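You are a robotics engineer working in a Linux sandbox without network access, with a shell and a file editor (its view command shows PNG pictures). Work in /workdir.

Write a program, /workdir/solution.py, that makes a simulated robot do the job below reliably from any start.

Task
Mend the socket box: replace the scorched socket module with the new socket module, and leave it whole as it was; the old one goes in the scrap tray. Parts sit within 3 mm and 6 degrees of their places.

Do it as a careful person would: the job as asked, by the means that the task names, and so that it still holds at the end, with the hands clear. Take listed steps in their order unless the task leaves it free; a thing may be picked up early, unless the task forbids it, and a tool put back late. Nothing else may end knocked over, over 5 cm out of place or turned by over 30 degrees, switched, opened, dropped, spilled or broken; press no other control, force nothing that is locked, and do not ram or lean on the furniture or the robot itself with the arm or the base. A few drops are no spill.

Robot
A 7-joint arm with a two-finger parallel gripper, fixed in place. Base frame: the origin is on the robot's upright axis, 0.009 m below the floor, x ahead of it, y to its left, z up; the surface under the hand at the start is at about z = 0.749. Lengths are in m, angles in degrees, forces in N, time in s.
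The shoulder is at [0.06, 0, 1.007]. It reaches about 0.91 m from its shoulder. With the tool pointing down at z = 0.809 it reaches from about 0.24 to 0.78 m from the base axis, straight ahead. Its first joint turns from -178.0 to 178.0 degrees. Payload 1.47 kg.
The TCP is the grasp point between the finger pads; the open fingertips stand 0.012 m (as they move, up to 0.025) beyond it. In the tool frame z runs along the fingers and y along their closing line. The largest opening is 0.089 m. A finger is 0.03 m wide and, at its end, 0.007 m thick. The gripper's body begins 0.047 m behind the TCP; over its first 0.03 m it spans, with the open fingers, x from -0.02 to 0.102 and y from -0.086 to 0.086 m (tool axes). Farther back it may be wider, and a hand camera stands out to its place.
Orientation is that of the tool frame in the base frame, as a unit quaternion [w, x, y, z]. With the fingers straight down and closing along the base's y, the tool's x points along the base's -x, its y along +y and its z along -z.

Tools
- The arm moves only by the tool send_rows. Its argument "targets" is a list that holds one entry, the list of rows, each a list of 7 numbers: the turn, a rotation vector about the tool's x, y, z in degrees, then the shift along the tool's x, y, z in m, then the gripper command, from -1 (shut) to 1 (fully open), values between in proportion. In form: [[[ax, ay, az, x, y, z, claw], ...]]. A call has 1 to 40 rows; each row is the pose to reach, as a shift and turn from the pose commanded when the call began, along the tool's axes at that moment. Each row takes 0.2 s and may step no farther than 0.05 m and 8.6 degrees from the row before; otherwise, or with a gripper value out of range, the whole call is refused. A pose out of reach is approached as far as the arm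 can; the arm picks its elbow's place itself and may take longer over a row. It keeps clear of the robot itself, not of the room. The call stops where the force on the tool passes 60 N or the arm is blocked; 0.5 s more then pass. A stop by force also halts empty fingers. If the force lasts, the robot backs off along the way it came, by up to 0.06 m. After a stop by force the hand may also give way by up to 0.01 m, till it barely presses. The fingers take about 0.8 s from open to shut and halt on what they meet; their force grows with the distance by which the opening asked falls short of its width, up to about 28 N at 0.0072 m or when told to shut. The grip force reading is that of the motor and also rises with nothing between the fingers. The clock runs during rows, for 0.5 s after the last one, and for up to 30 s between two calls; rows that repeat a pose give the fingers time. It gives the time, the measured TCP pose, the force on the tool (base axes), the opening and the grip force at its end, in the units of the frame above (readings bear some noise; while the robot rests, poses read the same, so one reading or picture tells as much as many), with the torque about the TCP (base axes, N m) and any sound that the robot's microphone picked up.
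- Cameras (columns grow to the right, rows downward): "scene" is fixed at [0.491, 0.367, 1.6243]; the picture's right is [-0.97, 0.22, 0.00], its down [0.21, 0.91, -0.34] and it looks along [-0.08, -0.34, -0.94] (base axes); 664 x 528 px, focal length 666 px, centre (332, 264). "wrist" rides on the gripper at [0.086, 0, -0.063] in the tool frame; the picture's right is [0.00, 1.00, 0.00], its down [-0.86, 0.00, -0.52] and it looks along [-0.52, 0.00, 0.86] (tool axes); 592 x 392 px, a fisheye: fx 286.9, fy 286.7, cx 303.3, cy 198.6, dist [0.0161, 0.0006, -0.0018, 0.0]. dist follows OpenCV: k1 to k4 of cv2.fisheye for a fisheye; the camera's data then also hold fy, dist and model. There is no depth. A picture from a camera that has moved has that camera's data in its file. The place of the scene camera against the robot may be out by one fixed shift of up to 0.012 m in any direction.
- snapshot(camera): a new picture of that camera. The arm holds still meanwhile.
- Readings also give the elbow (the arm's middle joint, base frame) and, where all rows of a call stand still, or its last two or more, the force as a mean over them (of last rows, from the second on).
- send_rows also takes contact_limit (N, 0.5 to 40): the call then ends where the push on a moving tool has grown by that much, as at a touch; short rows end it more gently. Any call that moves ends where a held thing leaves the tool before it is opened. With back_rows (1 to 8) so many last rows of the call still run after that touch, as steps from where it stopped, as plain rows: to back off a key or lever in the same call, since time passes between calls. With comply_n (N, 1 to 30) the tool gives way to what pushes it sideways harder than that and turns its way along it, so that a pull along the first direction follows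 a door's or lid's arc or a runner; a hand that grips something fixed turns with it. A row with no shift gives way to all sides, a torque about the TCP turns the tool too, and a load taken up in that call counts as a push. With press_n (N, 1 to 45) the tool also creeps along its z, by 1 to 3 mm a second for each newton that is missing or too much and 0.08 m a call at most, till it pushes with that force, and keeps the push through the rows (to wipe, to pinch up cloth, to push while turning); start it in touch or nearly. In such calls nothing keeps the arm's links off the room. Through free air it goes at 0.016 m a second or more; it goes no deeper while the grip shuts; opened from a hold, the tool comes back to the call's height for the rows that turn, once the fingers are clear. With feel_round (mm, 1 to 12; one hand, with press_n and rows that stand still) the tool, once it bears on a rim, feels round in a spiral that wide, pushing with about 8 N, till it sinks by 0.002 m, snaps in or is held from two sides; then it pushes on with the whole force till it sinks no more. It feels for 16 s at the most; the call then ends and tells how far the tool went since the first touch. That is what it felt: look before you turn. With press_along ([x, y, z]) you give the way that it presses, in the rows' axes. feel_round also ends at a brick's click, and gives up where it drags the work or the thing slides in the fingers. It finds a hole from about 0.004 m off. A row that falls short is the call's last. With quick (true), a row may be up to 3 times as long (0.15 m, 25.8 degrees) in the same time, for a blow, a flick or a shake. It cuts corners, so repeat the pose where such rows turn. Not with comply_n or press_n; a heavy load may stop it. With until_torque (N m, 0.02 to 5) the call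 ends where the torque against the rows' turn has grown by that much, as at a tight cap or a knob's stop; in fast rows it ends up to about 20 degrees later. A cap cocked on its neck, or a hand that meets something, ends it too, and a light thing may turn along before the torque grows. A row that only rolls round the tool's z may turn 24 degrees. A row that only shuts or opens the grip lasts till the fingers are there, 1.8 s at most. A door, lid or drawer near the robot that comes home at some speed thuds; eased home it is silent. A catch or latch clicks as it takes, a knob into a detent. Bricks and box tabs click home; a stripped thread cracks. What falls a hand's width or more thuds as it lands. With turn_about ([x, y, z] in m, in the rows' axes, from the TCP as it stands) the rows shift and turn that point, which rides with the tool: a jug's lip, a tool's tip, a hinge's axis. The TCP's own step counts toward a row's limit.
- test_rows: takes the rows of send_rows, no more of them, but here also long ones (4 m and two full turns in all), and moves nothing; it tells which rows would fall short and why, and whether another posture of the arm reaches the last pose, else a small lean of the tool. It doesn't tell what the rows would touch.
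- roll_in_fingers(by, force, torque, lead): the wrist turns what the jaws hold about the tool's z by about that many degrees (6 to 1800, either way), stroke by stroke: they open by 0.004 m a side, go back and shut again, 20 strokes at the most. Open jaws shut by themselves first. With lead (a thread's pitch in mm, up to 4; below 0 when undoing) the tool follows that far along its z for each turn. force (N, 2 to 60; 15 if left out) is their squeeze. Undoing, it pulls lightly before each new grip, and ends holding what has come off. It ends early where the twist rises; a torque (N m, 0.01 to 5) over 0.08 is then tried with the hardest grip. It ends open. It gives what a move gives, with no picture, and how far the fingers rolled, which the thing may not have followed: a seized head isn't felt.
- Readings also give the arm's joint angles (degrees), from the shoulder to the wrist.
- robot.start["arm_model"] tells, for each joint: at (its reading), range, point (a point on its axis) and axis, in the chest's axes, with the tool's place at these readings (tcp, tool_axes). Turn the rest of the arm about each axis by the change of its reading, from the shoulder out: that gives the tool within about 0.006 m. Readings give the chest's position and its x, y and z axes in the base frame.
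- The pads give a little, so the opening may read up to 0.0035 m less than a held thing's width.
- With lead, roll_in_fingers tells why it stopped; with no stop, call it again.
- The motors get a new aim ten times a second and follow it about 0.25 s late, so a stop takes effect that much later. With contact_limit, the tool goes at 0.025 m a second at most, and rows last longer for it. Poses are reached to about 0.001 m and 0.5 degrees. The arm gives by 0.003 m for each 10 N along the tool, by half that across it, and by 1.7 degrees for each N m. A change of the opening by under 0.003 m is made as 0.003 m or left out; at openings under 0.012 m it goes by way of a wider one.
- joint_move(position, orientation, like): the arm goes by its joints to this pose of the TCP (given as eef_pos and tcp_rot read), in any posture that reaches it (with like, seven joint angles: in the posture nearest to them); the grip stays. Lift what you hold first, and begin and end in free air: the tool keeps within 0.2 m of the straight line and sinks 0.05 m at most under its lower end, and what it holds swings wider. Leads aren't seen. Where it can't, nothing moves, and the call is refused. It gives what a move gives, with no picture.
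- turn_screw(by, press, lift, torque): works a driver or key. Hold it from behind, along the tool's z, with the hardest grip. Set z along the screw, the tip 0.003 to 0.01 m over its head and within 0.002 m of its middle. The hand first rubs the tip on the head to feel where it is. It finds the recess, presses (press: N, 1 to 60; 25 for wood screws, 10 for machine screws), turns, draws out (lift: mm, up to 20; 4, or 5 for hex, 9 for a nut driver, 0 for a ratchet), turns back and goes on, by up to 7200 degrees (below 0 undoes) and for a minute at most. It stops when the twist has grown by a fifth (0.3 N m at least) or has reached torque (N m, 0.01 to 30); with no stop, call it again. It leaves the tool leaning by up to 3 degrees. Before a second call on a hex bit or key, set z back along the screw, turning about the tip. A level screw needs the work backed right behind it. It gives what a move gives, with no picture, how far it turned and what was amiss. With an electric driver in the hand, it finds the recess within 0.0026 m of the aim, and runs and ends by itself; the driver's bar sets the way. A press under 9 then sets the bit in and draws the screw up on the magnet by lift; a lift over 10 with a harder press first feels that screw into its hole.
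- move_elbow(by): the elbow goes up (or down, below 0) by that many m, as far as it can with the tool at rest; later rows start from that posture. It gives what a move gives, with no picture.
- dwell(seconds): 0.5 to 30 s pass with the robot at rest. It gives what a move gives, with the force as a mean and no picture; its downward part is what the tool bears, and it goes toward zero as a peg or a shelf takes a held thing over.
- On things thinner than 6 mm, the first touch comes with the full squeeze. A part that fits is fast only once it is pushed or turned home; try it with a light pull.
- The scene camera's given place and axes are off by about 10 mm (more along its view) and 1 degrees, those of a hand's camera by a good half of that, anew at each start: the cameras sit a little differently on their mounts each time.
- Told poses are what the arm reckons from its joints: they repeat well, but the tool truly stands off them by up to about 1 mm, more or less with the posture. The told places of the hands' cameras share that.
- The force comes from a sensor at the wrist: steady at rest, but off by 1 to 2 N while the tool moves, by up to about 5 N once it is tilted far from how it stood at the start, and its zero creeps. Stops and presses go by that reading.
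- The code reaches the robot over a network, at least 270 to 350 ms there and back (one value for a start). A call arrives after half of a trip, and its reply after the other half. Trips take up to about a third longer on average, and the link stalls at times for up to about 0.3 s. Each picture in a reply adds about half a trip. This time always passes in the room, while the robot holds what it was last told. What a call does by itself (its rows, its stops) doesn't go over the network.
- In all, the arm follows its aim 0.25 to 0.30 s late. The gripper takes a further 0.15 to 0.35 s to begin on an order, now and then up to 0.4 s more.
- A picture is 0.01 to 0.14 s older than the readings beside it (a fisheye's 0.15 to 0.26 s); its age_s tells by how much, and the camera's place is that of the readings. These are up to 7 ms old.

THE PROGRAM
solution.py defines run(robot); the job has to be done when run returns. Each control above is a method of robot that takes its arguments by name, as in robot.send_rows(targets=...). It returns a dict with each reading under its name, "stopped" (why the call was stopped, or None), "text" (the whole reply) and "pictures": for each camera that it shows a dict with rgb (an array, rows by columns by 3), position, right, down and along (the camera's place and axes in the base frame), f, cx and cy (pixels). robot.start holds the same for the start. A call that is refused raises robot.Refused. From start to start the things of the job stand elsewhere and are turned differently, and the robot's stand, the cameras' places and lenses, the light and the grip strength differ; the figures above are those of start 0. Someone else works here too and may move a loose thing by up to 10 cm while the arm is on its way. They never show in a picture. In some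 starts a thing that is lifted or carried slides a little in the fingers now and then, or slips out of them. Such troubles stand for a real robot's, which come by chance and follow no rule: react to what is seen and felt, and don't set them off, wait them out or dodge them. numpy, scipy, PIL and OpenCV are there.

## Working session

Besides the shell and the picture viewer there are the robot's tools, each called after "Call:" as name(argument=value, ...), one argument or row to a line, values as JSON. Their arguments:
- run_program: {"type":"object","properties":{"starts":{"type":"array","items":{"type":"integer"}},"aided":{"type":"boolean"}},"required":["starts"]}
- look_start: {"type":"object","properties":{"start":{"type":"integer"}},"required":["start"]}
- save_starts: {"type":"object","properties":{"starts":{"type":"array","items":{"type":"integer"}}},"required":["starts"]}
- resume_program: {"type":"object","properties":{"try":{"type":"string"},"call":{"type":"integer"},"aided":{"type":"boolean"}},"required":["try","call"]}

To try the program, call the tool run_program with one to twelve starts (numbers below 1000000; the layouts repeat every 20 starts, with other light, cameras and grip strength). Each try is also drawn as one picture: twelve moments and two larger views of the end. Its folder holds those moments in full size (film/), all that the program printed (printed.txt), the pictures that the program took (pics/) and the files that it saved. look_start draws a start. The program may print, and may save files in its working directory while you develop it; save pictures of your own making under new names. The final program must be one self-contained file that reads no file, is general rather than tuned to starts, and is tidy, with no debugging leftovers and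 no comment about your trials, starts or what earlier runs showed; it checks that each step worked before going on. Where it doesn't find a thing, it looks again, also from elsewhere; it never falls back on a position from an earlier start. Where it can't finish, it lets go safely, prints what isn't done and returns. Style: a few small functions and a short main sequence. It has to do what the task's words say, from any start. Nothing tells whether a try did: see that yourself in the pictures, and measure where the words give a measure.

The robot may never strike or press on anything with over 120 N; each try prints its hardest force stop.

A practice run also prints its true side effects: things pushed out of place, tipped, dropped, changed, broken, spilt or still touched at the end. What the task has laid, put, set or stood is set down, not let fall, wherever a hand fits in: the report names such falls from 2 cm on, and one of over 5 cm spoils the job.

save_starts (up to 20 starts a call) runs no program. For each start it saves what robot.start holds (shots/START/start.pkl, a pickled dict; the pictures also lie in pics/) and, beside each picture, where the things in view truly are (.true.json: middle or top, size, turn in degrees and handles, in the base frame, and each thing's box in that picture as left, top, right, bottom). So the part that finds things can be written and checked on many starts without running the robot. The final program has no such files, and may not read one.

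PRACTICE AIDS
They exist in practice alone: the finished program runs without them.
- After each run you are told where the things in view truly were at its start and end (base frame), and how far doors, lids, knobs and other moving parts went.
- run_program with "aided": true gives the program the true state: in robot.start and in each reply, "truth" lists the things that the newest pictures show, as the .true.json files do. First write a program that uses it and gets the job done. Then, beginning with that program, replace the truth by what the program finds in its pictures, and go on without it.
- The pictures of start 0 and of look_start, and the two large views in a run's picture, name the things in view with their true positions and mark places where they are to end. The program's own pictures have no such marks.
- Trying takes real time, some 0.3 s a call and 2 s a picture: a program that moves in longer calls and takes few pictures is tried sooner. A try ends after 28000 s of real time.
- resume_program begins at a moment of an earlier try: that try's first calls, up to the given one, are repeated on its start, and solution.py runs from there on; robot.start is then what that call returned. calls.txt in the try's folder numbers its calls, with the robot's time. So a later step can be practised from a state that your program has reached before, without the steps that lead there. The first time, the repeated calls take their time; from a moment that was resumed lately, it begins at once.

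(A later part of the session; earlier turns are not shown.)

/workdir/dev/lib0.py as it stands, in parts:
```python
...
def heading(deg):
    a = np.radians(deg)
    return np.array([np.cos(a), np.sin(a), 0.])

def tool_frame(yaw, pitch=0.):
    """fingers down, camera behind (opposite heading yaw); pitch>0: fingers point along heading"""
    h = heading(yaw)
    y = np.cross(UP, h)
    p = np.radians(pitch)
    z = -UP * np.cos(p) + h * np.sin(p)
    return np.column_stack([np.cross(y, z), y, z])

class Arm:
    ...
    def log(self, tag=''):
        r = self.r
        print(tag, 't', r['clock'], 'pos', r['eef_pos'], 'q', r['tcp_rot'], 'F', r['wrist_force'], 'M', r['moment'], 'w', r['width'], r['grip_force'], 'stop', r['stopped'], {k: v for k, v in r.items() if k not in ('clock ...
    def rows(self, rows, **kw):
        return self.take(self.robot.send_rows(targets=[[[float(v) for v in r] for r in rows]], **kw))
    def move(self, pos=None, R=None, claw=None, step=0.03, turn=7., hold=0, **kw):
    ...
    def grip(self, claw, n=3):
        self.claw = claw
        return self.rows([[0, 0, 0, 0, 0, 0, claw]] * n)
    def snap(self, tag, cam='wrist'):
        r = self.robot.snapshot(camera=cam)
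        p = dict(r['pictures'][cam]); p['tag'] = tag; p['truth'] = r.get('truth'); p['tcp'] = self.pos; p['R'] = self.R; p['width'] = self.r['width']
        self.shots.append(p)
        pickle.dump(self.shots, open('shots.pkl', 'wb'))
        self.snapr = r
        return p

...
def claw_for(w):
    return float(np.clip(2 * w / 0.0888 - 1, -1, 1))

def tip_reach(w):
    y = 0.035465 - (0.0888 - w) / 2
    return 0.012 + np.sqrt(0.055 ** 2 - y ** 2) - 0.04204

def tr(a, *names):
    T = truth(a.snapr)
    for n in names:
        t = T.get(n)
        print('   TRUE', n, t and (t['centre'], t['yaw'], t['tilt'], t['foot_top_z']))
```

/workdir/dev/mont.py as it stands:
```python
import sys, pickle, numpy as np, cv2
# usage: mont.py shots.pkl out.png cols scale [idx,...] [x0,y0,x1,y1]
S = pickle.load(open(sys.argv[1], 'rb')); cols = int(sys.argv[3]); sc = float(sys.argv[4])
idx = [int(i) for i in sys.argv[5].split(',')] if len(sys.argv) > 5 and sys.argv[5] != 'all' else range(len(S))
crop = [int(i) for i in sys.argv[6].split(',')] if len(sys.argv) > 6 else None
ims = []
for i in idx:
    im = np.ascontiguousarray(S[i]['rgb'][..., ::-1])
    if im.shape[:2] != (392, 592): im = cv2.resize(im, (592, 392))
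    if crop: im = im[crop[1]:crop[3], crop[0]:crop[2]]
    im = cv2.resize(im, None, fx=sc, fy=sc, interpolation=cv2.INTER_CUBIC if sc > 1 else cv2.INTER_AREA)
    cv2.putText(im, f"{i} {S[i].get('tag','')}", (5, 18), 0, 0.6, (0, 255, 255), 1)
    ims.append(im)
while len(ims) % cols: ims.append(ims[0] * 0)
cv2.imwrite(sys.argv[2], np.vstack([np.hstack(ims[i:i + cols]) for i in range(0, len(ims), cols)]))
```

Call:
run_program(
  starts=[0],
  aided=true,
)

```text
start 0: the program ran to its end; ended at 48 s after 33 calls; force stops 0; side effects: none; picture: runs/004_start0/film.png
truly, at the start (base frame, m): switch module middle [0.568, 0.113, 0.825], turned -84.0 degrees; new socket module middle [0.455, -0.028, 0.762], turned 104.0 degrees; lamp module middle [0.573, 0.061, 0.825], turned -84.0 degrees; cover frame middle [0.571, 0.087, 0.831], turned -84.0 degrees; scorched socket module middle [0.571, 0.087, 0.825], turned -84.0 degrees; mod scrap top [0.55, 0.299, 0.753], turned -84.0 degrees; socket block middle [0.571, 0.087, 0.786], turned -84.0 degrees; rubber damper middle [0.55, -0.163, 0.754], turned 96.0 degrees; scrap tray middle [0.55, 0.299, 0.762], turned -84.0 degrees
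truly, at the end (base frame, m): switch module middle [0.568, 0.113, 0.825], turned -84.0 degrees; new socket module middle [0.455, -0.028, 0.762], turned 104.0 degrees; lamp module middle [0.573, 0.061, 0.825], turned -84.0 degrees; cover frame middle [0.413, 0.151, 0.757], turned -84.0 degrees; scorched socket module middle [0.571, 0.087, 0.825], turned -84.0 degrees; mod scrap top [0.55, 0.299, 0.753], turned -84.0 degrees; socket block middle [0.571, 0.087, 0.786], turned -84.0 degrees; scrap tray middle [0.55, 0.299, 0.762], turned -84.0 degrees; rubber damper middle [0.609, -0.157, 0.754], turned 96.0 degrees; rubber damper middle [0.55, -0.163, 0.754], turned 96.0 degrees; rubber damper middle [0.614, -0.207, 0.754], turned 96.0 degrees; rubber damper middle [0.555, -0.213, 0.754], turned 96.0 degrees; square fan middle [0.609, -0.311, 0.762], turned -81.0 degrees
os [0.5709, 0.0872, 0.8826] q [0.001, 0.669, 0.744, -0.001] F [-0.3, -0.3, 0.0] M [0.05, -0.05, -0.01] w 0.0605 27.8 stop None {'joint angles': [136.0, -26.4, -120.0, 112.1, -27.6, 57.2, -67.1], "joints allow a turn about the tool's z of": [250.0, -130.0]}
   TRUE cover frame ([0.571, 0.087, 0.871], -84.0, 1, [0.863, 0.879])
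   TRUE scorched socket module ([0.571, 0.087, 0.825], -84.0, 0, [0.81, 0.84])
   TRUE socket block ([0.571, 0.087, 0.786], -84.0, 0, [0.749, 0.823])
set t 27.4 pos [0.4135, 0.1506, 0.7706] q [0.0, 0.668, 0.744, 0.002] F [0.1, -0.2, 0.6] M [0.01, -0.01, 0.01] w 0.0601 27.8 stop stopped in row 9: the force on the tool changed by as much as was asked; the commanded pose now lies on the row's line, as far along as the tool got {'joint angles': [87.0, 15.7, -60.3, 145.8, 29.0, 29.2, -94.3], "joints allow a turn about the tool's z of": [300.0, -90.0], 'stopped in row 9': "the force on the tool changed by as much as was asked; the commanded pose now lies on the row's line, as far along as the tool got"}
clock: 27.4
eef_pos: [0.4135, 0.1506, 0.7706]
tcp_rot: [0.0, 0.668, 0.744, 0.002]
wrist_force: [0.1, -0.2, 0.6]
moment: [0.01, -0.01, 0.01]
width: 0.0601
grip_force: 27.8
joint angles: [87.0, 15.7, -60.3, 145.8, 29.0, 29.2, -94.3]
elbow: [0.111, 0.1022, 1.2821]
joints allow a turn about the tool's z of: [300.0, -90.0]
chest position: [-0.0001, 0.0001, 1.0071]
chest axes: [[1.0, 0.0, 0.0], [0.0, 1.0, 0.0], [0.0, 0.0, 1.0]]
stopped in row 9: the force on the tool changed by as much as was asked; the commanded pose now lies on the row's line, as far along as the tool got
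open t 29.2 pos [0.4135, 0.1506, 0.7706] q [0.0, 0.668, 0.744, 0.002] F [-0.3, -0.3, 0.4] M [0.05, -0.04, 0.01] w 0.0888 0.0 stop None {'mean force': [-0.12, -0.25, 0.22], 'joint angles': [87.0, 15.7, -60.3, 145.8, 29.0, 29.2, -94.3], "joints allow a turn about the tool's z of": [300.0, -90.0]}
   TRUE cover frame ([0.413, 0.151, 0.757], -84.0, 0, [0.749, 0.764])
 t 44.7 pos [0.5711, 0.0873, 0.8827] q [0.001, 0.669, 0.743, 0.0] F [-0.1, -0.4, -0.3] M [0.06, -0.02, -0.01] w 0.0601 0.0 stop None {'joint angles': [135.0, -27.1, -118.9, 112.0, -28.4, 57.4, -66.5], "joints allow a turn about the tool's z of": [250.0, -130.0]}
 t 46.9 pos [0.5711, 0.0869, 0.8493] q [0.001, 0.668, 0.744, 0.0] F [-0.2, -0.3, 0.0] M [0.06, -0.03, -0.01] w 0.0601 0.1 stop None {'joint angles': [137.8, -30.0, -122.5, 113.7, -31.8, 53.5, -64.4], "joints allow a turn about the tool's z of": [250.0, -130.0]}
```

```bash
cd /workdir; head -12 runs/004_start0/printed.txt | cut -c1-175; grep -o "sound[^,]*" runs/004_start0/printed.txt; python3 dev/mont.py runs/004_start0/shots.pkl v/a.png 3 1.5 1,2,4,5,6,7,8 100,80,500,392
```

```text
above t 4.6 pos [0.571, 0.0865, 0.8821] q [0.002, 0.669, 0.744, 0.0] F [-0.2, 0.1, 0.2] M [0.0, -0.03, 0.0] w 0.0888 0.0 stop None {'joint angles': [136.1, -26.1, -120.3, 112.
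down t 6.8 pos [0.5707, 0.0868, 0.8434] q [0.0, 0.669, 0.743, 0.003] F [0.1, -0.2, 0.5] M [0.02, 0.0, 0.01] w 0.0888 0.1 stop None {'joint angles': [138.0, -30.4, -123.1, 114.
grip t 9.9 pos [0.5709, 0.0869, 0.8429] q [-0.001, 0.669, 0.744, 0.003] F [-0.1, -0.3, 0.2] M [0.01, -0.01, -0.01] w 0.0605 27.9 stop None {'mean force': [-0.07, -0.4, 0.18], 
pull t 11.4 pos [0.5709, 0.0869, 0.8429] q [-0.001, 0.669, 0.744, 0.003] F [1.5, 0.2, -4.8] M [0.04, -0.04, -0.01] w 0.0605 28.1 stop None {'joint angles': [138.9, -29.7, -124
pull t 12.5 pos [0.5711, 0.0868, 0.8475] q [0.0, 0.669, 0.744, 0.004] F [-0.1, -0.1, -0.1] M [0.01, -0.01, -0.01] w 0.0605 27.2 stop None {'joint angles': [138.6, -29.3, -123.
pull t 13.6 pos [0.5711, 0.0869, 0.8492] q [-0.001, 0.669, 0.744, 0.003] F [-0.2, -0.1, -0.1] M [0.0, -0.01, -0.01] w 0.0605 27.3 stop None {'joint angles': [138.4, -29.2, -12
pull t 14.6 pos [0.571, 0.0871, 0.8513] q [-0.001, 0.669, 0.744, 0.003] F [-0.3, -0.1, -0.1] M [0.02, -0.04, 0.0] w 0.0605 27.7 stop None {'joint angles': [138.2, -29.0, -123.
pull t 15.7 pos [0.571, 0.0871, 0.8539] q [0.0, 0.669, 0.744, 0.004] F [-0.3, -0.3, -0.2] M [0.03, -0.05, -0.01] w 0.0605 27.9 stop None {'joint angles': [138.0, -28.8, -123.1
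pull t 16.8 pos [0.571, 0.0871, 0.8558] q [0.0, 0.669, 0.744, 0.004] F [-0.1, -0.2, -0.3] M [0.03, -0.01, -0.01] w 0.0605 27.7 stop None {'joint angles': [137.8, -28.6, -122.8
pull t 17.9 pos [0.5711, 0.0871, 0.8578] q [0.0, 0.669, 0.744, 0.004] F [-0.2, -0.2, -0.2] M [0.04, -0.02, -0.01] w 0.0605 28.3 stop None {'joint angles': [137.6, -28.5, -122.
pull t 18.9 pos [0.5711, 0.0868, 0.8596] q [-0.001, 0.669, 0.744, 0.003] F [-0.4, -0.2, -0.1] M [0.04, -0.05, -0.02] w 0.0605 27.8 stop None {'joint angles': [137.4, -28.3, -1
up t 20.4 pos [0.5709, 0.0872, 0.8826] q [0.001, 0.669, 0.744, -0.001] F [-0.3, -0.3, 0.0] M [0.05, -0.05, -0.01] w 0.0605 27.8 stop None {'joint angles': [136.0, -26.4, -120.
```

View /workdir/v/a.png

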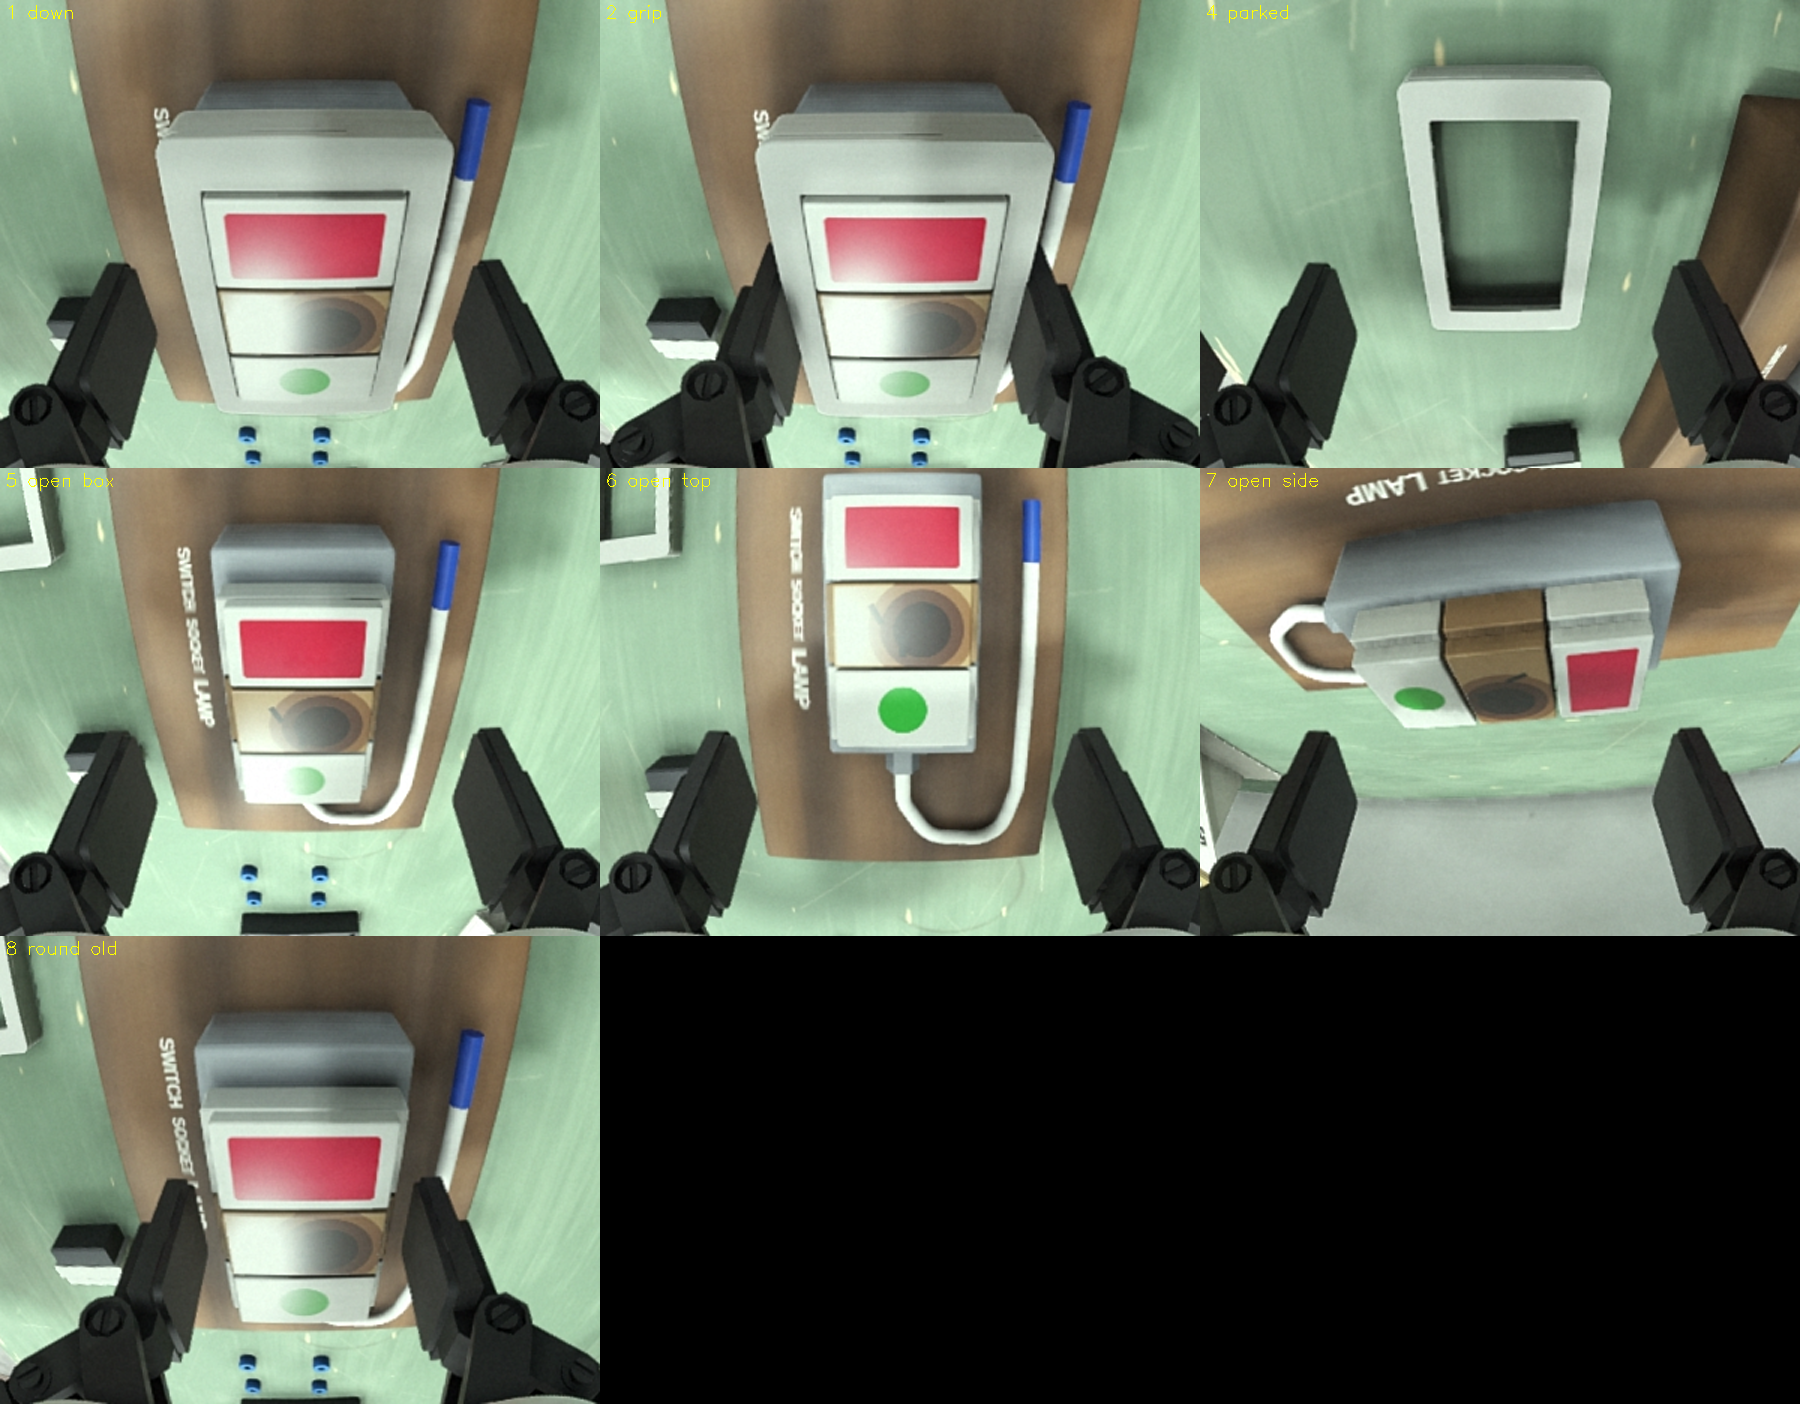

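View /workdir/runs/004_start0/film.png

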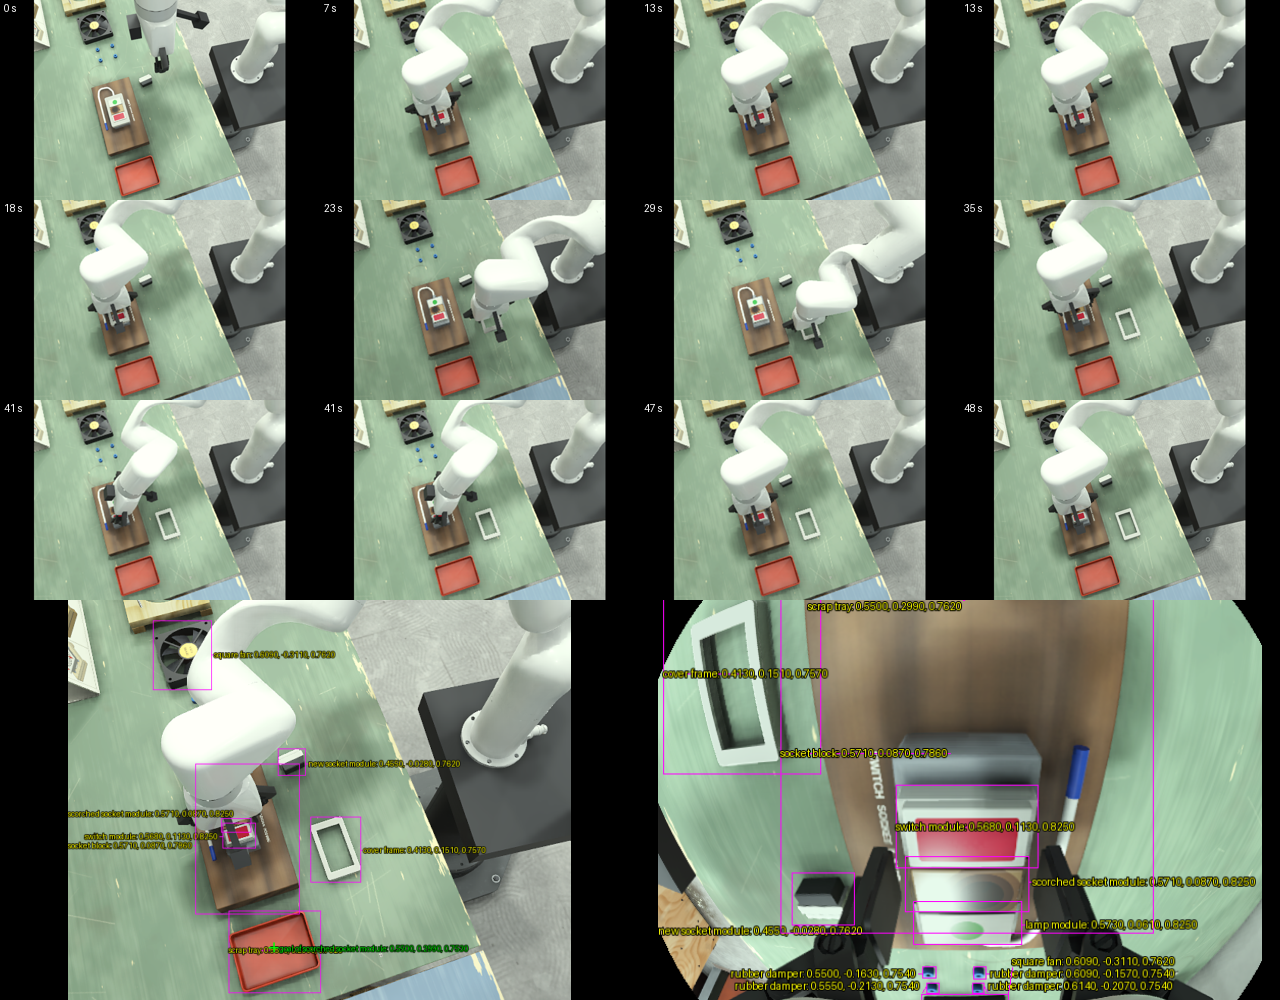

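```bash
cd /workdir; python3 - <<'EOF'
s=open('dev/lib0.py').read()
s=s.replace("'chest axes','arm_model')","'chest axes','arm_model',\"joints allow a turn about the tool's z of\") and not k.startswith('stopped')").replace("'stop', r['stopped'],","'stop', (r['stopped'] or '')[:50],")
open('dev/lib0.py','w').write(s)
EOF
cat dev/lib0.py > solution.py; cat >> solution.py <<'EOF'

def run(robot):
    a = Arm(robot); a.claw = claw_for(0.06)
    c = np.array([0.571, 0.087, 0.823]); yaw = -84; table = 0.749
    R = tool_frame(yaw)
    a.grip(-1); a.log('grip'); a.snap('grip')
    for k in range(8):
        a.rows([[0, 0, 0, 0, 0, -0.002, -1]]); a.log('pull')
    a.move(c + [0, 0, 0.07], R, step=0.01); a.log('up'); a.snap('up'); tr(a, 'lamp module', 'switch module', 'scorched socket module', 'socket block')
    tray = np.array([0.55, 0.299, 0.753])
    a.move(tray + [0, 0, 0.14], R)
    a.move(tray + [0, 0, 0.05], R)
    a.move(tray + [0, 0, 0.03], R, step=0.002, contact_limit=3); a.log('set')
    a.grip(claw_for(0.065)); a.log('open')
    a.move(tray + [0, 0, 0.14], R); a.snap('tray'); tr(a, 'scorched socket module')
    a.move(c + [0, 0, 0.07], R, claw=1)
    a.move(c + [0, 0, 0.05], R); a.snap('open box')
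    a.move(c + [0, 0, 0.05] + 0.04 * heading(yaw), tool_frame(yaw, -20)); a.snap('open top')
    a.move(c + [0, 0, 0.04], tool_frame(yaw + 90, -10)); a.snap('open side')
    a.move(c + [0, 0, 0.04], tool_frame(yaw + 90, 20)); a.snap('open side')
    a.move(c + [0, 0, 0.1], R)
EOF
```

```text
(no output)
```

Call:
resume_program(
  try="004_start0",
  call=33,
  aided=true,
)

```text
start 0: the program ran to its end; ended at 89 s after 28 calls; force stops 1, the hardest at 60 N; side effects: mod base was pushed out of place; picture: runs/005_start0/film.png
truly, at the start (base frame, m): switch module middle [0.568, 0.113, 0.825], turned -84.0 degrees; new socket module middle [0.455, -0.028, 0.762], turned 104.0 degrees; lamp module middle [0.573, 0.061, 0.825], turned -84.0 degrees; cover frame middle [0.571, 0.087, 0.831], turned -84.0 degrees; scorched socket module middle [0.571, 0.087, 0.825], turned -84.0 degrees; mod scrap top [0.55, 0.299, 0.753], turned -84.0 degrees; socket block middle [0.571, 0.087, 0.786], turned -84.0 degrees; rubber damper middle [0.55, -0.163, 0.754], turned 96.0 degrees; scrap tray middle [0.55, 0.299, 0.762], turned -84.0 degrees
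truly, at the end (base frame, m): switch module middle [0.556, 0.333, 0.85], turned -84.0 degrees; new socket module middle [0.455, -0.028, 0.762], turned 104.0 degrees; lamp module middle [0.562, 0.28, 0.85], turned -84.0 degrees; cover frame middle [0.413, 0.151, 0.757], turned -84.0 degrees; scorched socket module middle [0.559, 0.307, 0.85], turned -84.0 degrees; socket block middle [0.559, 0.307, 0.811], turned -84.0 degrees; rubber damper middle [0.609, -0.157, 0.754], turned 96.0 degrees; rubber damper middle [0.55, -0.163, 0.754], turned 96.0 degrees; rubber damper middle [0.614, -0.207, 0.754], turned 96.0 degrees; rubber damper middle [0.555, -0.213, 0.754], turned 96.0 degrees; square fan middle [0.609, -0.311, 0.762], turned -81.0 degrees
0.002] F [0.7, 0.0, -10.0] M [0.12, -0.06, 0.0] w 0.048 27.8 stop  {'joint angles': [137.7, -30.1, -122.4, 113.6, -31.7, 53.9, -64.4]}
pull t 53.5 pos [0.5709, 0.0864, 0.851] q [-0.001, 0.669, 0.743, -0.003] F [-0.1, -0.1, -13.4] M [0.03, -0.02, -0.01] w 0.048 27.3 stop  {'joint angles': [137.6, -30.2, -122.3, 113.3, -31.6, 54.3, -64.6]}
pull t 54.6 pos [0.571, 0.0866, 0.8526] q [-0.001, 0.669, 0.743, -0.002] F [-0.2, -0.3, -13.5] M [0.05, -0.04, -0.01] w 0.048 27.5 stop  {'joint angles': [137.4, -30.0, -122.0, 113.3, -31.5, 54.4, -64.7]}
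pull t 55.8 pos [0.57, 0.0862, 0.8581] q [-0.001, 0.669, 0.744, -0.003] F [-0.8, -0.5, -12.5] M [0.06, 0.09, 0.0] w 0.048 27.5 stop  {'joint angles': [136.8, -29.4, -121.2, 113.2, -30.8, 55.1, -65.1]}
pull t 56.9 pos [0.5714, 0.0863, 0.8607] q [-0.001, 0.669, 0.743, -0.003] F [-0.1, -0.3, -13.4] M [0.05, -0.01, -0.01] w 0.048 27.6 stop  {'joint angles': [136.7, -29.3, -121.0, 112.9, -30.7, 55.4, -65.2]}
pull t 57.9 pos [0.5707, 0.0867, 0.863] q [-0.001, 0.669, 0.743, -0.003] F [-0.1, -0.4, -13.7] M [0.09, -0.01, -0.01] w 0.048 27.8 stop  {'joint angles': [136.5, -29.1, -120.8, 112.8, -30.5, 55.7, -65.2]}
pull t 59.2 pos [0.571, 0.087, 0.8651] q [-0.001, 0.669, 0.743, -0.003] F [-0.2, -0.3, -13.6] M [0.04, -0.04, -0.01] w 0.048 27.5 stop  {'joint angles': [136.7, -28.6, -121.0, 112.7, -29.8, 55.7, -65.7]}
up t 60.8 pos [0.5708, 0.0866, 0.893] q [-0.001, 0.669, 0.743, 0.003] F [0.2, 0.4, -13.4] M [0.03, -0.01, 0.0] w 0.048 27.5 stop  {'joint angles': [134.3, -25.6, -118.4, 111.8, -26.4, 58.0, -68.0]}
   TRUE lamp module ([0.573, 0.06, 0.868], -85.0, 0, [0.853, 0.884])
   TRUE switch module ([0.568, 0.113, 0.869], -85.0, 1, [0.853, 0.884])
   TRUE scorched socket module ([0.57, 0.086, 0.868], -84.0, 0, [0.853, 0.884])
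   TRUE socket block ([0.571, 0.086, 0.829], -84.0, 1, [0.791, 0.868])
set t 67.7 pos [0.5576, 0.306, 0.8725] q [0.006, 0.669, 0.743, 0.008] F [0.1, 0.3, -11.1] M [0.01, -0.06, 0.0] w 0.048 28.0 stop stopped in row 3: the force on the tool changed by {'joint angles': [166.6, -41.4, -121.9, 95.8, -39.2, 64.1, -40.2], 'stops so far': '1, the hardest at 60 N'}
open t 70.6 pos [0.5578, 0.3063, 0.8713] q [0.006, 0.669, 0.743, 0.008] F [-0.3, -0.3, 0.2] M [0.05, -0.04, -0.01] w 0.0653 0.1 stop  {'mean force': [-0.29, -0.41, -1.29], 'joint angles': [166.6, -41.7, -122.0, 95.7, -39.4, 64.1, -40.1], 'stops so far': '1, the hardest at 60 N'}
   TRUE scorched socket module ([0.559, 0.307, 0.85], -84.0, 0, [0.835, 0.865])
```

```bash
cd /workdir; head -4 runs/005_start0/printed.txt | cut -c1-175; python3 dev/mont.py runs/005_start0/shots.pkl v/a.png 2 3 0,1 170,160,440,392;python3 dev/mont.py runs/004_start0/shots.pkl v/b.png 2 3 7,8 170,120,440,392; python3 -c "
import cv2,numpy as np
cv2.imwrite('v/a.png',np.vstack([cv2.imread('v/a.png'),cv2.imread('v/b.png')]))"
```

```text
grip t 49.9 pos [0.571, 0.087, 0.8496] q [-0.001, 0.67, 0.743, -0.002] F [-0.1, -0.3, 0.2] M [0.05, -0.01, -0.05] w 0.048 27.0 stop  {'mean force': [-0.13, -0.25, 0.18], 'join
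pull t 51.4 pos [0.571, 0.087, 0.8496] q [-0.001, 0.67, 0.743, -0.002] F [1.4, 0.7, -4.8] M [-0.14, -0.1, -0.13] w 0.048 28.0 stop  {'joint angles': [137.8, -30.2, -122.5, 113
pull t 52.5 pos [0.5702, 0.0871, 0.8497] q [-0.001, 0.669, 0.743, -0.002] F [0.7, 0.0, -10.0] M [0.12, -0.06, 0.0] w 0.048 27.8 stop  {'joint angles': [137.7, -30.1, -122.4, 1
pull t 53.5 pos [0.5709, 0.0864, 0.851] q [-0.001, 0.669, 0.743, -0.003] F [-0.1, -0.1, -13.4] M [0.03, -0.02, -0.01] w 0.048 27.3 stop  {'joint angles': [137.6, -30.2, -122.3
```

View /workdir/v/a.png

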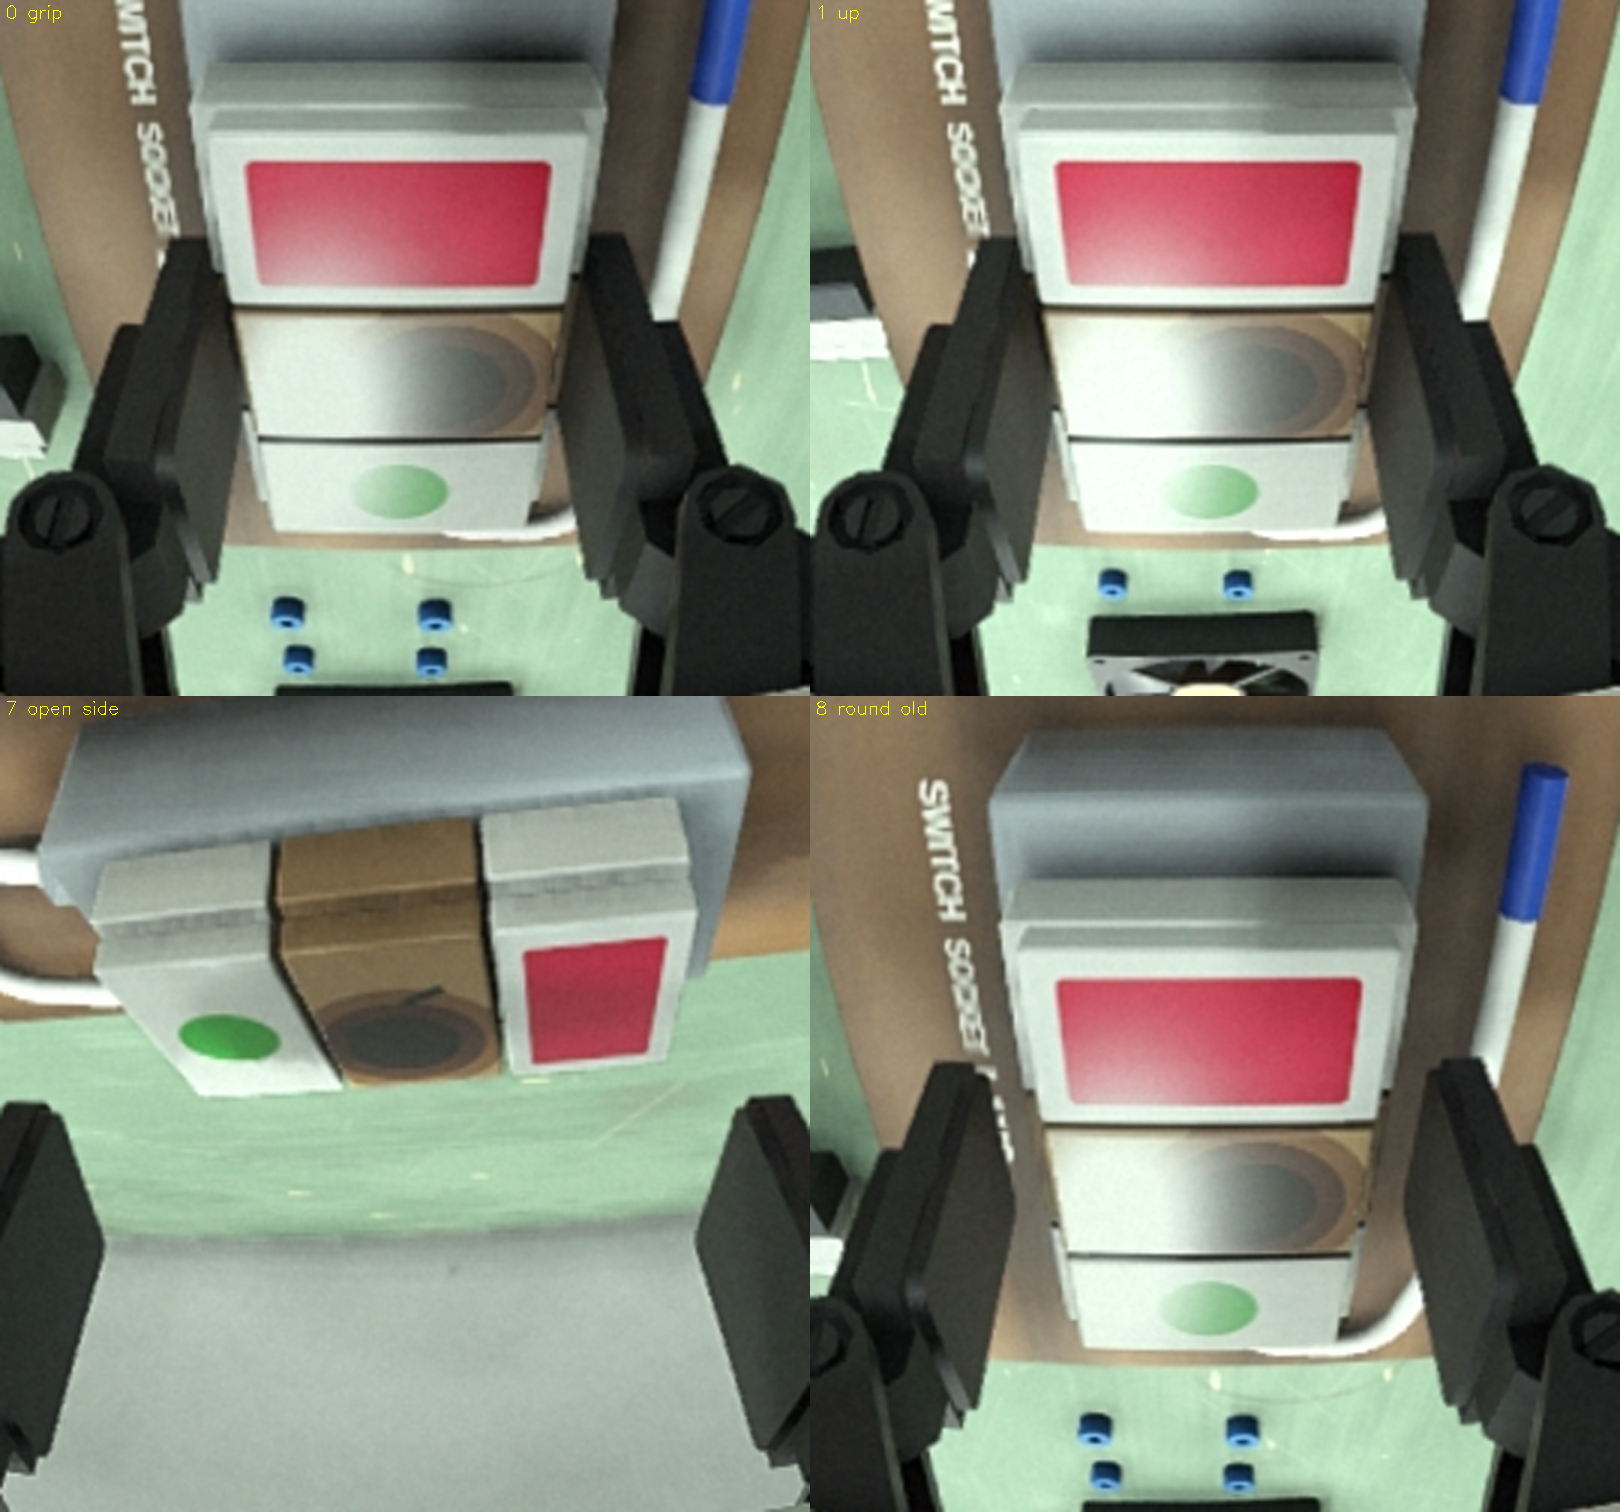

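```bash
cd /workdir; cat dev/lib0.py > solution.py; cat >> solution.py <<'EOF'

def run(robot):
    a = Arm(robot); a.claw = claw_for(0.06)
    c = np.array([0.571, 0.087, 0.823]); yaw = -84; table = 0.749
    R0 = tool_frame(yaw)
    R = tool_frame(yaw, -35)
    corner = c + [0, 0, 0.002] + 0.003 * heading(yaw)
    g = corner - R @ [-0.015, 0, tip_reach(0.048)]
    a.move(c + [0, 0, 0.06])
    a.move(g + [0, 0, 0.03], R)
    a.move(g, R, step=0.005, contact_limit=3); a.log(); a.snap('round')
    a.grip(-1); a.log('grip'); a.snap('grip')
    for k in range(10):
        a.rows([[0, 0, 0, *(R.T @ [0, 0, 0.0008]), -1]]); a.log('pull')
    if a.r['wrist_force'][2] < -8: return
    a.move(g + [0, 0, 0.05], R, step=0.01); a.log('up'); a.snap('up'); tr(a, 'lamp module', 'switch module', 'scorched socket module', 'socket block')
    tray = np.array([0.55, 0.299, 0.753]) + g - c
    a.move(tray + [0, 0, 0.12], R)
    a.move(tray + [0, 0, 0.03], R)
    a.move(tray + [0, 0, 0.005], R, step=0.002, contact_limit=3); a.log('set')
    a.grip(claw_for(0.065)); a.log('open')
    a.move(tray + [0, 0, 0.14], R); a.snap('tray'); tr(a, 'scorched socket module')
    R = R0
    a.move(c + [0, 0, 0.07], R, claw=1)
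    a.move(c + [0, 0, 0.05], R); a.snap('open box')
    a.move(c + [0, 0, 0.05] + 0.04 * heading(yaw), tool_frame(yaw, -20)); a.snap('open top')
    a.move(c + [0, 0, 0.045], tool_frame(yaw + 90, -25)); a.snap('open side')
    a.move(c + [0, 0, 0.045], tool_frame(yaw + 90, 10)); a.snap('open side')
    a.move(c + [0, 0, 0.1], R)
EOF
```

```text
(no output)
```

Call:
resume_program(
  try="004_start0",
  call=33,
  aided=true,
)

```text
start 0: the program ran to its end; ended at 68 s after 16 calls; force stops 0; side effects: mod burnt is still touched; picture: runs/006_start0/film.png
truly, at the start (base frame, m): switch module middle [0.568, 0.113, 0.825], turned -84.0 degrees; new socket module middle [0.455, -0.028, 0.762], turned 104.0 degrees; lamp module middle [0.573, 0.061, 0.825], turned -84.0 degrees; cover frame middle [0.571, 0.087, 0.831], turned -84.0 degrees; scorched socket module middle [0.571, 0.087, 0.825], turned -84.0 degrees; mod scrap top [0.55, 0.299, 0.753], turned -84.0 degrees; socket block middle [0.571, 0.087, 0.786], turned -84.0 degrees; rubber damper middle [0.55, -0.163, 0.754], turned 96.0 degrees; scrap tray middle [0.55, 0.299, 0.762], turned -84.0 degrees
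truly, at the end (base frame, m): switch module middle [0.568, 0.114, 0.831], turned -84.0 degrees; new socket module middle [0.455, -0.028, 0.762], turned 104.0 degrees; lamp module middle [0.573, 0.062, 0.831], turned -84.0 degrees; cover frame middle [0.413, 0.151, 0.757], turned -84.0 degrees; scorched socket module middle [0.571, 0.088, 0.831], turned -84.0 degrees; mod scrap top [0.55, 0.299, 0.753], turned -84.0 degrees; socket block middle [0.571, 0.088, 0.792], turned -84.0 degrees; scrap tray middle [0.55, 0.299, 0.762], turned -84.0 degrees; square fan middle [0.609, -0.311, 0.762], turned -81.0 degrees
 t 53.0 pos [0.5713, 0.0831, 0.8514] q [-0.224, 0.637, 0.709, 0.201] F [0.0, -0.5, -0.1] M [0.04, 0.06, 0.0] w 0.0601 0.1 stop  {'joint angles': [117.4, -47.5, -111.6, 113.5, -11.0, 50.3, -89.5]}
grip t 55.9 pos [0.5713, 0.0829, 0.8517] q [-0.224, 0.637, 0.709, 0.201] F [-0.1, -0.6, -0.1] M [0.04, 0.06, 0.01] w 0.048 27.6 stop  {'mean force': [-0.07, -0.54, 0.01], 'joint angles': [117.4, -47.4, -111.6, 113.5, -11.0, 50.4, -89.5]}
pull t 58.3 pos [0.5713, 0.083, 0.8517] q [-0.224, 0.638, 0.709, 0.201] F [1.1, -0.8, -3.1] M [0.01, 0.02, 0.0] w 0.048 27.6 stop  {'joint angles': [117.3, -47.4, -111.5, 113.6, -11.1, 50.4, -89.5]}
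pull t 59.4 pos [0.5711, 0.0831, 0.8518] q [-0.224, 0.638, 0.709, 0.201] F [0.7, -1.5, -6.8] M [0.0, 0.03, -0.01] w 0.048 27.3 stop  {'joint angles': [117.3, -47.4, -111.5, 113.6, -11.1, 50.4, -89.4]}
pull t 60.5 pos [0.5705, 0.0842, 0.8518] q [-0.224, 0.638, 0.709, 0.201] F [-0.1, -0.4, -10.5] M [-0.01, 0.05, -0.01] w 0.048 28.2 stop  {'joint angles': [117.4, -47.3, -111.4, 113.7, -11.1, 50.3, -89.3]}
pull t 61.5 pos [0.571, 0.0838, 0.8518] q [-0.224, 0.638, 0.709, 0.201] F [0.0, -0.4, -10.7] M [-0.03, 0.05, -0.01] w 0.048 28.0 stop  {'joint angles': [117.4, -47.3, -111.5, 113.6, -11.1, 50.3, -89.3]}
pull t 62.6 pos [0.5714, 0.0839, 0.8531] q [-0.224, 0.638, 0.709, 0.2] F [0.1, -0.6, -10.6] M [-0.03, 0.02, -0.02] w 0.048 28.2 stop  {'joint angles': [117.4, -47.3, -111.4, 113.5, -11.0, 50.5, -89.3]}
pull t 63.7 pos [0.5713, 0.0835, 0.854] q [-0.224, 0.638, 0.709, 0.2] F [-0.1, -0.3, -13.7] M [-0.04, 0.04, -0.02] w 0.048 27.8 stop  {'joint angles': [117.2, -47.2, -111.2, 113.6, -11.0, 50.6, -89.3]}
pull t 64.8 pos [0.5708, 0.0833, 0.8552] q [-0.224, 0.638, 0.709, 0.2] F [-0.2, -0.5, -14.0] M [0.0, 0.02, -0.03] w 0.048 27.9 stop  {'joint angles': [117.0, -47.0, -111.0, 113.6, -10.9, 50.7, -89.2]}
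pull t 65.9 pos [0.5713, 0.0843, 0.8561] q [-0.224, 0.638, 0.709, 0.2] F [-0.2, -0.6, -13.8] M [0.01, 0.02, -0.03] w 0.048 27.5 stop  {'joint angles': [117.2, -47.0, -111.0, 113.5, -10.9, 50.8, -89.1]}
pull t 67.0 pos [0.5709, 0.0839, 0.856] q [-0.224, 0.638, 0.709, 0.2] F [0.0, -0.5, -13.9] M [0.0, 0.05, -0.01] w 0.048 27.9 stop  {'joint angles': [117.1, -47.0, -111.0, 113.5, -10.9, 50.8, -89.2]}
pull t 68.1 pos [0.5713, 0.0839, 0.8573] q [-0.224, 0.638, 0.709, 0.2] F [0.5, -0.7, -13.7] M [0.02, 0.11, 0.01] w 0.048 27.1 stop  {'joint angles': [117.0, -47.0, -110.8, 113.4, -10.8, 51.0, -89.1]}
```

```bash
cd /workdir; python3 - <<'EOF'
s=open('dev/lib0.py').read()
s=s.replace("'chest axes','arm_model',","'chest axes','arm_model','joint angles','mean force',").replace("'q', r['tcp_rot'], ","")
open('dev/lib0.py','w').write(s)
EOF
cat dev/lib0.py > solution.py; cat >> solution.py <<'EOF'

def run(robot):
    a = Arm(robot); a.claw = claw_for(0.06)
    c = np.array([0.571, 0.087, 0.823]); yaw = -84; table = 0.749
    R = tool_frame(yaw)
    g = c + [0, 0, 0.002 + tip_reach(0.048)] + 0.008 * heading(yaw)
    a.move(g, R, step=0.005, contact_limit=3); a.log()
    a.grip(-1); a.log('grip'); a.snap('grip')
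    for k in range(2):
        a.rows([[0, 0, 0, 0, 0, -0.001, -1]]); a.log('pull')
    for k in range(10):
        a.rows([[0, 1.0, 0, 0, 0, 0, -1]], turn_about=[-0.007, 0, 0.018]); a.log('lever')
    a.snap('levered'); tr(a, 'lamp module', 'switch module', 'scorched socket module', 'socket block')
    a.grip(claw_for(0.06)); a.log('open'); a.snap('levered')
    R = tool_frame(yaw, -35)
    corner = c + [0, 0, 0.002] + 0.003 * heading(yaw)
    g = corner - R @ [-0.015, 0, tip_reach(0.048)]
    a.move(c + [0, 0, 0.06])
    a.move(g + [0, 0, 0.03], R)
    a.move(g, R, step=0.005, contact_limit=3); a.log()
    a.grip(-1); a.log('grip')
    for k in range(3):
        a.rows([[0, 0, 0, *(R.T @ [0, 0, 0.0008]), -1]]); a.log('pull')
    ax = R.T @ heading(yaw)
    for s in (1, 1, 1, -1, -1, -1, -1, -1, -1, 1, 1, 1):
        a.rows([[*(ax * s), 0, 0, 0, -1]], turn_about=list(R.T @ (c - g))); a.log('roll %d' % s)
    a.snap('rolled'); tr(a, 'lamp module', 'switch module', 'scorched socket module', 'socket block')
EOF
```

```text
(no output)
```

Call:
resume_program(
  try="004_start0",
  call=33,
  aided=true,
)

```text
start 0: the program ran to its end; ended at 95 s after 38 calls; force stops 0; side effects: mod burnt is still touched; picture: runs/007_start0/film.png
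truly, at the start (base frame, m): switch module middle [0.568, 0.113, 0.825], turned -84.0 degrees; new socket module middle [0.455, -0.028, 0.762], turned 104.0 degrees; lamp module middle [0.573, 0.061, 0.825], turned -84.0 degrees; cover frame middle [0.571, 0.087, 0.831], turned -84.0 degrees; scorched socket module middle [0.571, 0.087, 0.825], turned -84.0 degrees; mod scrap top [0.55, 0.299, 0.753], turned -84.0 degrees; socket block middle [0.571, 0.087, 0.786], turned -84.0 degrees; rubber damper middle [0.55, -0.163, 0.754], turned 96.0 degrees; scrap tray middle [0.55, 0.299, 0.762], turned -84.0 degrees
truly, at the end (base frame, m): switch module middle [0.569, 0.115, 0.825], turned -84.0 degrees; new socket module middle [0.455, -0.028, 0.762], turned 104.0 degrees; lamp module middle [0.574, 0.062, 0.825], turned -84.0 degrees; cover frame middle [0.413, 0.151, 0.757], turned -84.0 degrees; scorched socket module middle [0.571, 0.088, 0.827], turned -84.0 degrees; mod scrap top [0.55, 0.299, 0.753], turned -84.0 degrees; socket block middle [0.571, 0.089, 0.786], turned -84.0 degrees; scrap tray middle [0.55, 0.299, 0.762], turned -84.0 degrees; square fan middle [0.609, -0.311, 0.762], turned -81.0 degrees
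E lamp module ([0.573, 0.061, 0.825], -84.0, 1, [0.81, 0.84])
   TRUE switch module ([0.568, 0.114, 0.825], -84.0, 0, [0.81, 0.84])
   TRUE scorched socket module ([0.57, 0.087, 0.826], -84.0, 2, [0.81, 0.841])
   TRUE socket block ([0.57, 0.088, 0.786], -84.0, 0, [0.749, 0.823])
open t 69.4 pos [0.5719, 0.0753, 0.8477] F [-0.1, -0.7, 0.0] M [0.09, -0.01, -0.01] w 0.0605 0.1 stop  {}
 t 76.5 pos [0.572, 0.0836, 0.8535] F [-0.1, -0.5, -0.3] M [0.04, 0.04, -0.02] w 0.0605 0.0 stop  {}
grip t 78.7 pos [0.5714, 0.0831, 0.8537] F [-3.1, -2.3, 1.1] M [0.01, 0.17, -0.01] w 0.048 27.9 stop  {}
pull t 79.7 pos [0.5714, 0.0831, 0.8537] F [-3.1, -2.3, 1.1] M [-0.01, 0.17, -0.01] w 0.048 28.0 stop  {}
pull t 80.8 pos [0.5714, 0.0831, 0.8537] F [-2.7, -0.8, -2.1] M [0.0, 0.12, -0.04] w 0.048 28.0 stop  {}
pull t 81.8 pos [0.5714, 0.0831, 0.8537] F [-2.7, -0.7, -5.7] M [0.02, 0.11, -0.02] w 0.048 28.0 stop  {}
roll 1 t 82.9 pos [0.5711, 0.0832, 0.8537] F [-2.0, -1.3, -6.3] M [-0.08, 0.07, 0.0] w 0.048 27.7 stop  {}
roll 1 t 84.0 pos [0.5708, 0.0836, 0.8537] F [-0.8, -1.3, -7.4] M [-0.13, 0.2, 0.02] w 0.048 27.8 stop  {}
roll 1 t 85.1 pos [0.5699, 0.0838, 0.854] F [-0.3, -1.3, -7.1] M [-0.18, 0.36, -0.01] w 0.048 27.4 stop  {}
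roll -1 t 86.2 pos [0.5703, 0.0837, 0.854] F [-2.1, -1.7, -7.1] M [-0.15, 0.12, -0.02] w 0.048 27.8 stop  {}
roll -1 t 87.2 pos [0.5713, 0.0836, 0.8541] F [-2.1, -1.4, -7.1] M [-0.07, 0.11, -0.04] w 0.048 27.2 stop  {}
roll -1 t 88.3 pos [0.5724, 0.0837, 0.8541] F [-0.5, -1.4, -7.8] M [0.09, 0.05, 0.01] w 0.048 27.6 stop  {}
roll -1 t 89.4 pos [0.5732, 0.0838, 0.8539] F [0.8, -1.2, -8.5] M [-0.05, -0.02, 0.03] w 0.048 28.0 stop  {}
roll -1 t 90.5 pos [0.5735, 0.0838, 0.854] F [0.7, -1.8, -7.5] M [-0.08, -0.16, -0.04] w 0.048 27.2 stop  {}
roll -1 t 91.6 pos [0.5738, 0.0842, 0.8544] F [-0.2, -2.5, -7.5] M [-0.04, -0.16, -0.03] w 0.048 27.7 stop  {}
roll 1 t 92.6 pos [0.5734, 0.0841, 0.8545] F [0.4, -0.2, -7.4] M [-0.04, 0.02, -0.02] w 0.048 27.6 stop  {}
roll 1 t 93.7 pos [0.5726, 0.0839, 0.8544] F [-0.8, 0.6, -6.7] M [-0.01, 0.06, -0.04] w 0.048 27.6 stop  {}
roll 1 t 94.8 pos [0.5721, 0.084, 0.8546] F [-1.1, -1.0, -6.6] M [0.11, 0.09, 0.01] w 0.048 27.6 stop  {}
   TRUE lamp module ([0.574, 0.062, 0.825], -84.0, 1, [0.81, 0.84])
   TRUE switch module ([0.569, 0.115, 0.825], -84.0, 0, [0.81, 0.84])
   TRUE scorched socket module ([0.571, 0.088, 0.827], -84.0, 1, [0.811, 0.842])
   TRUE socket block ([0.571, 0.089, 0.786], -84.0, 0, [0.749, 0.823])
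```

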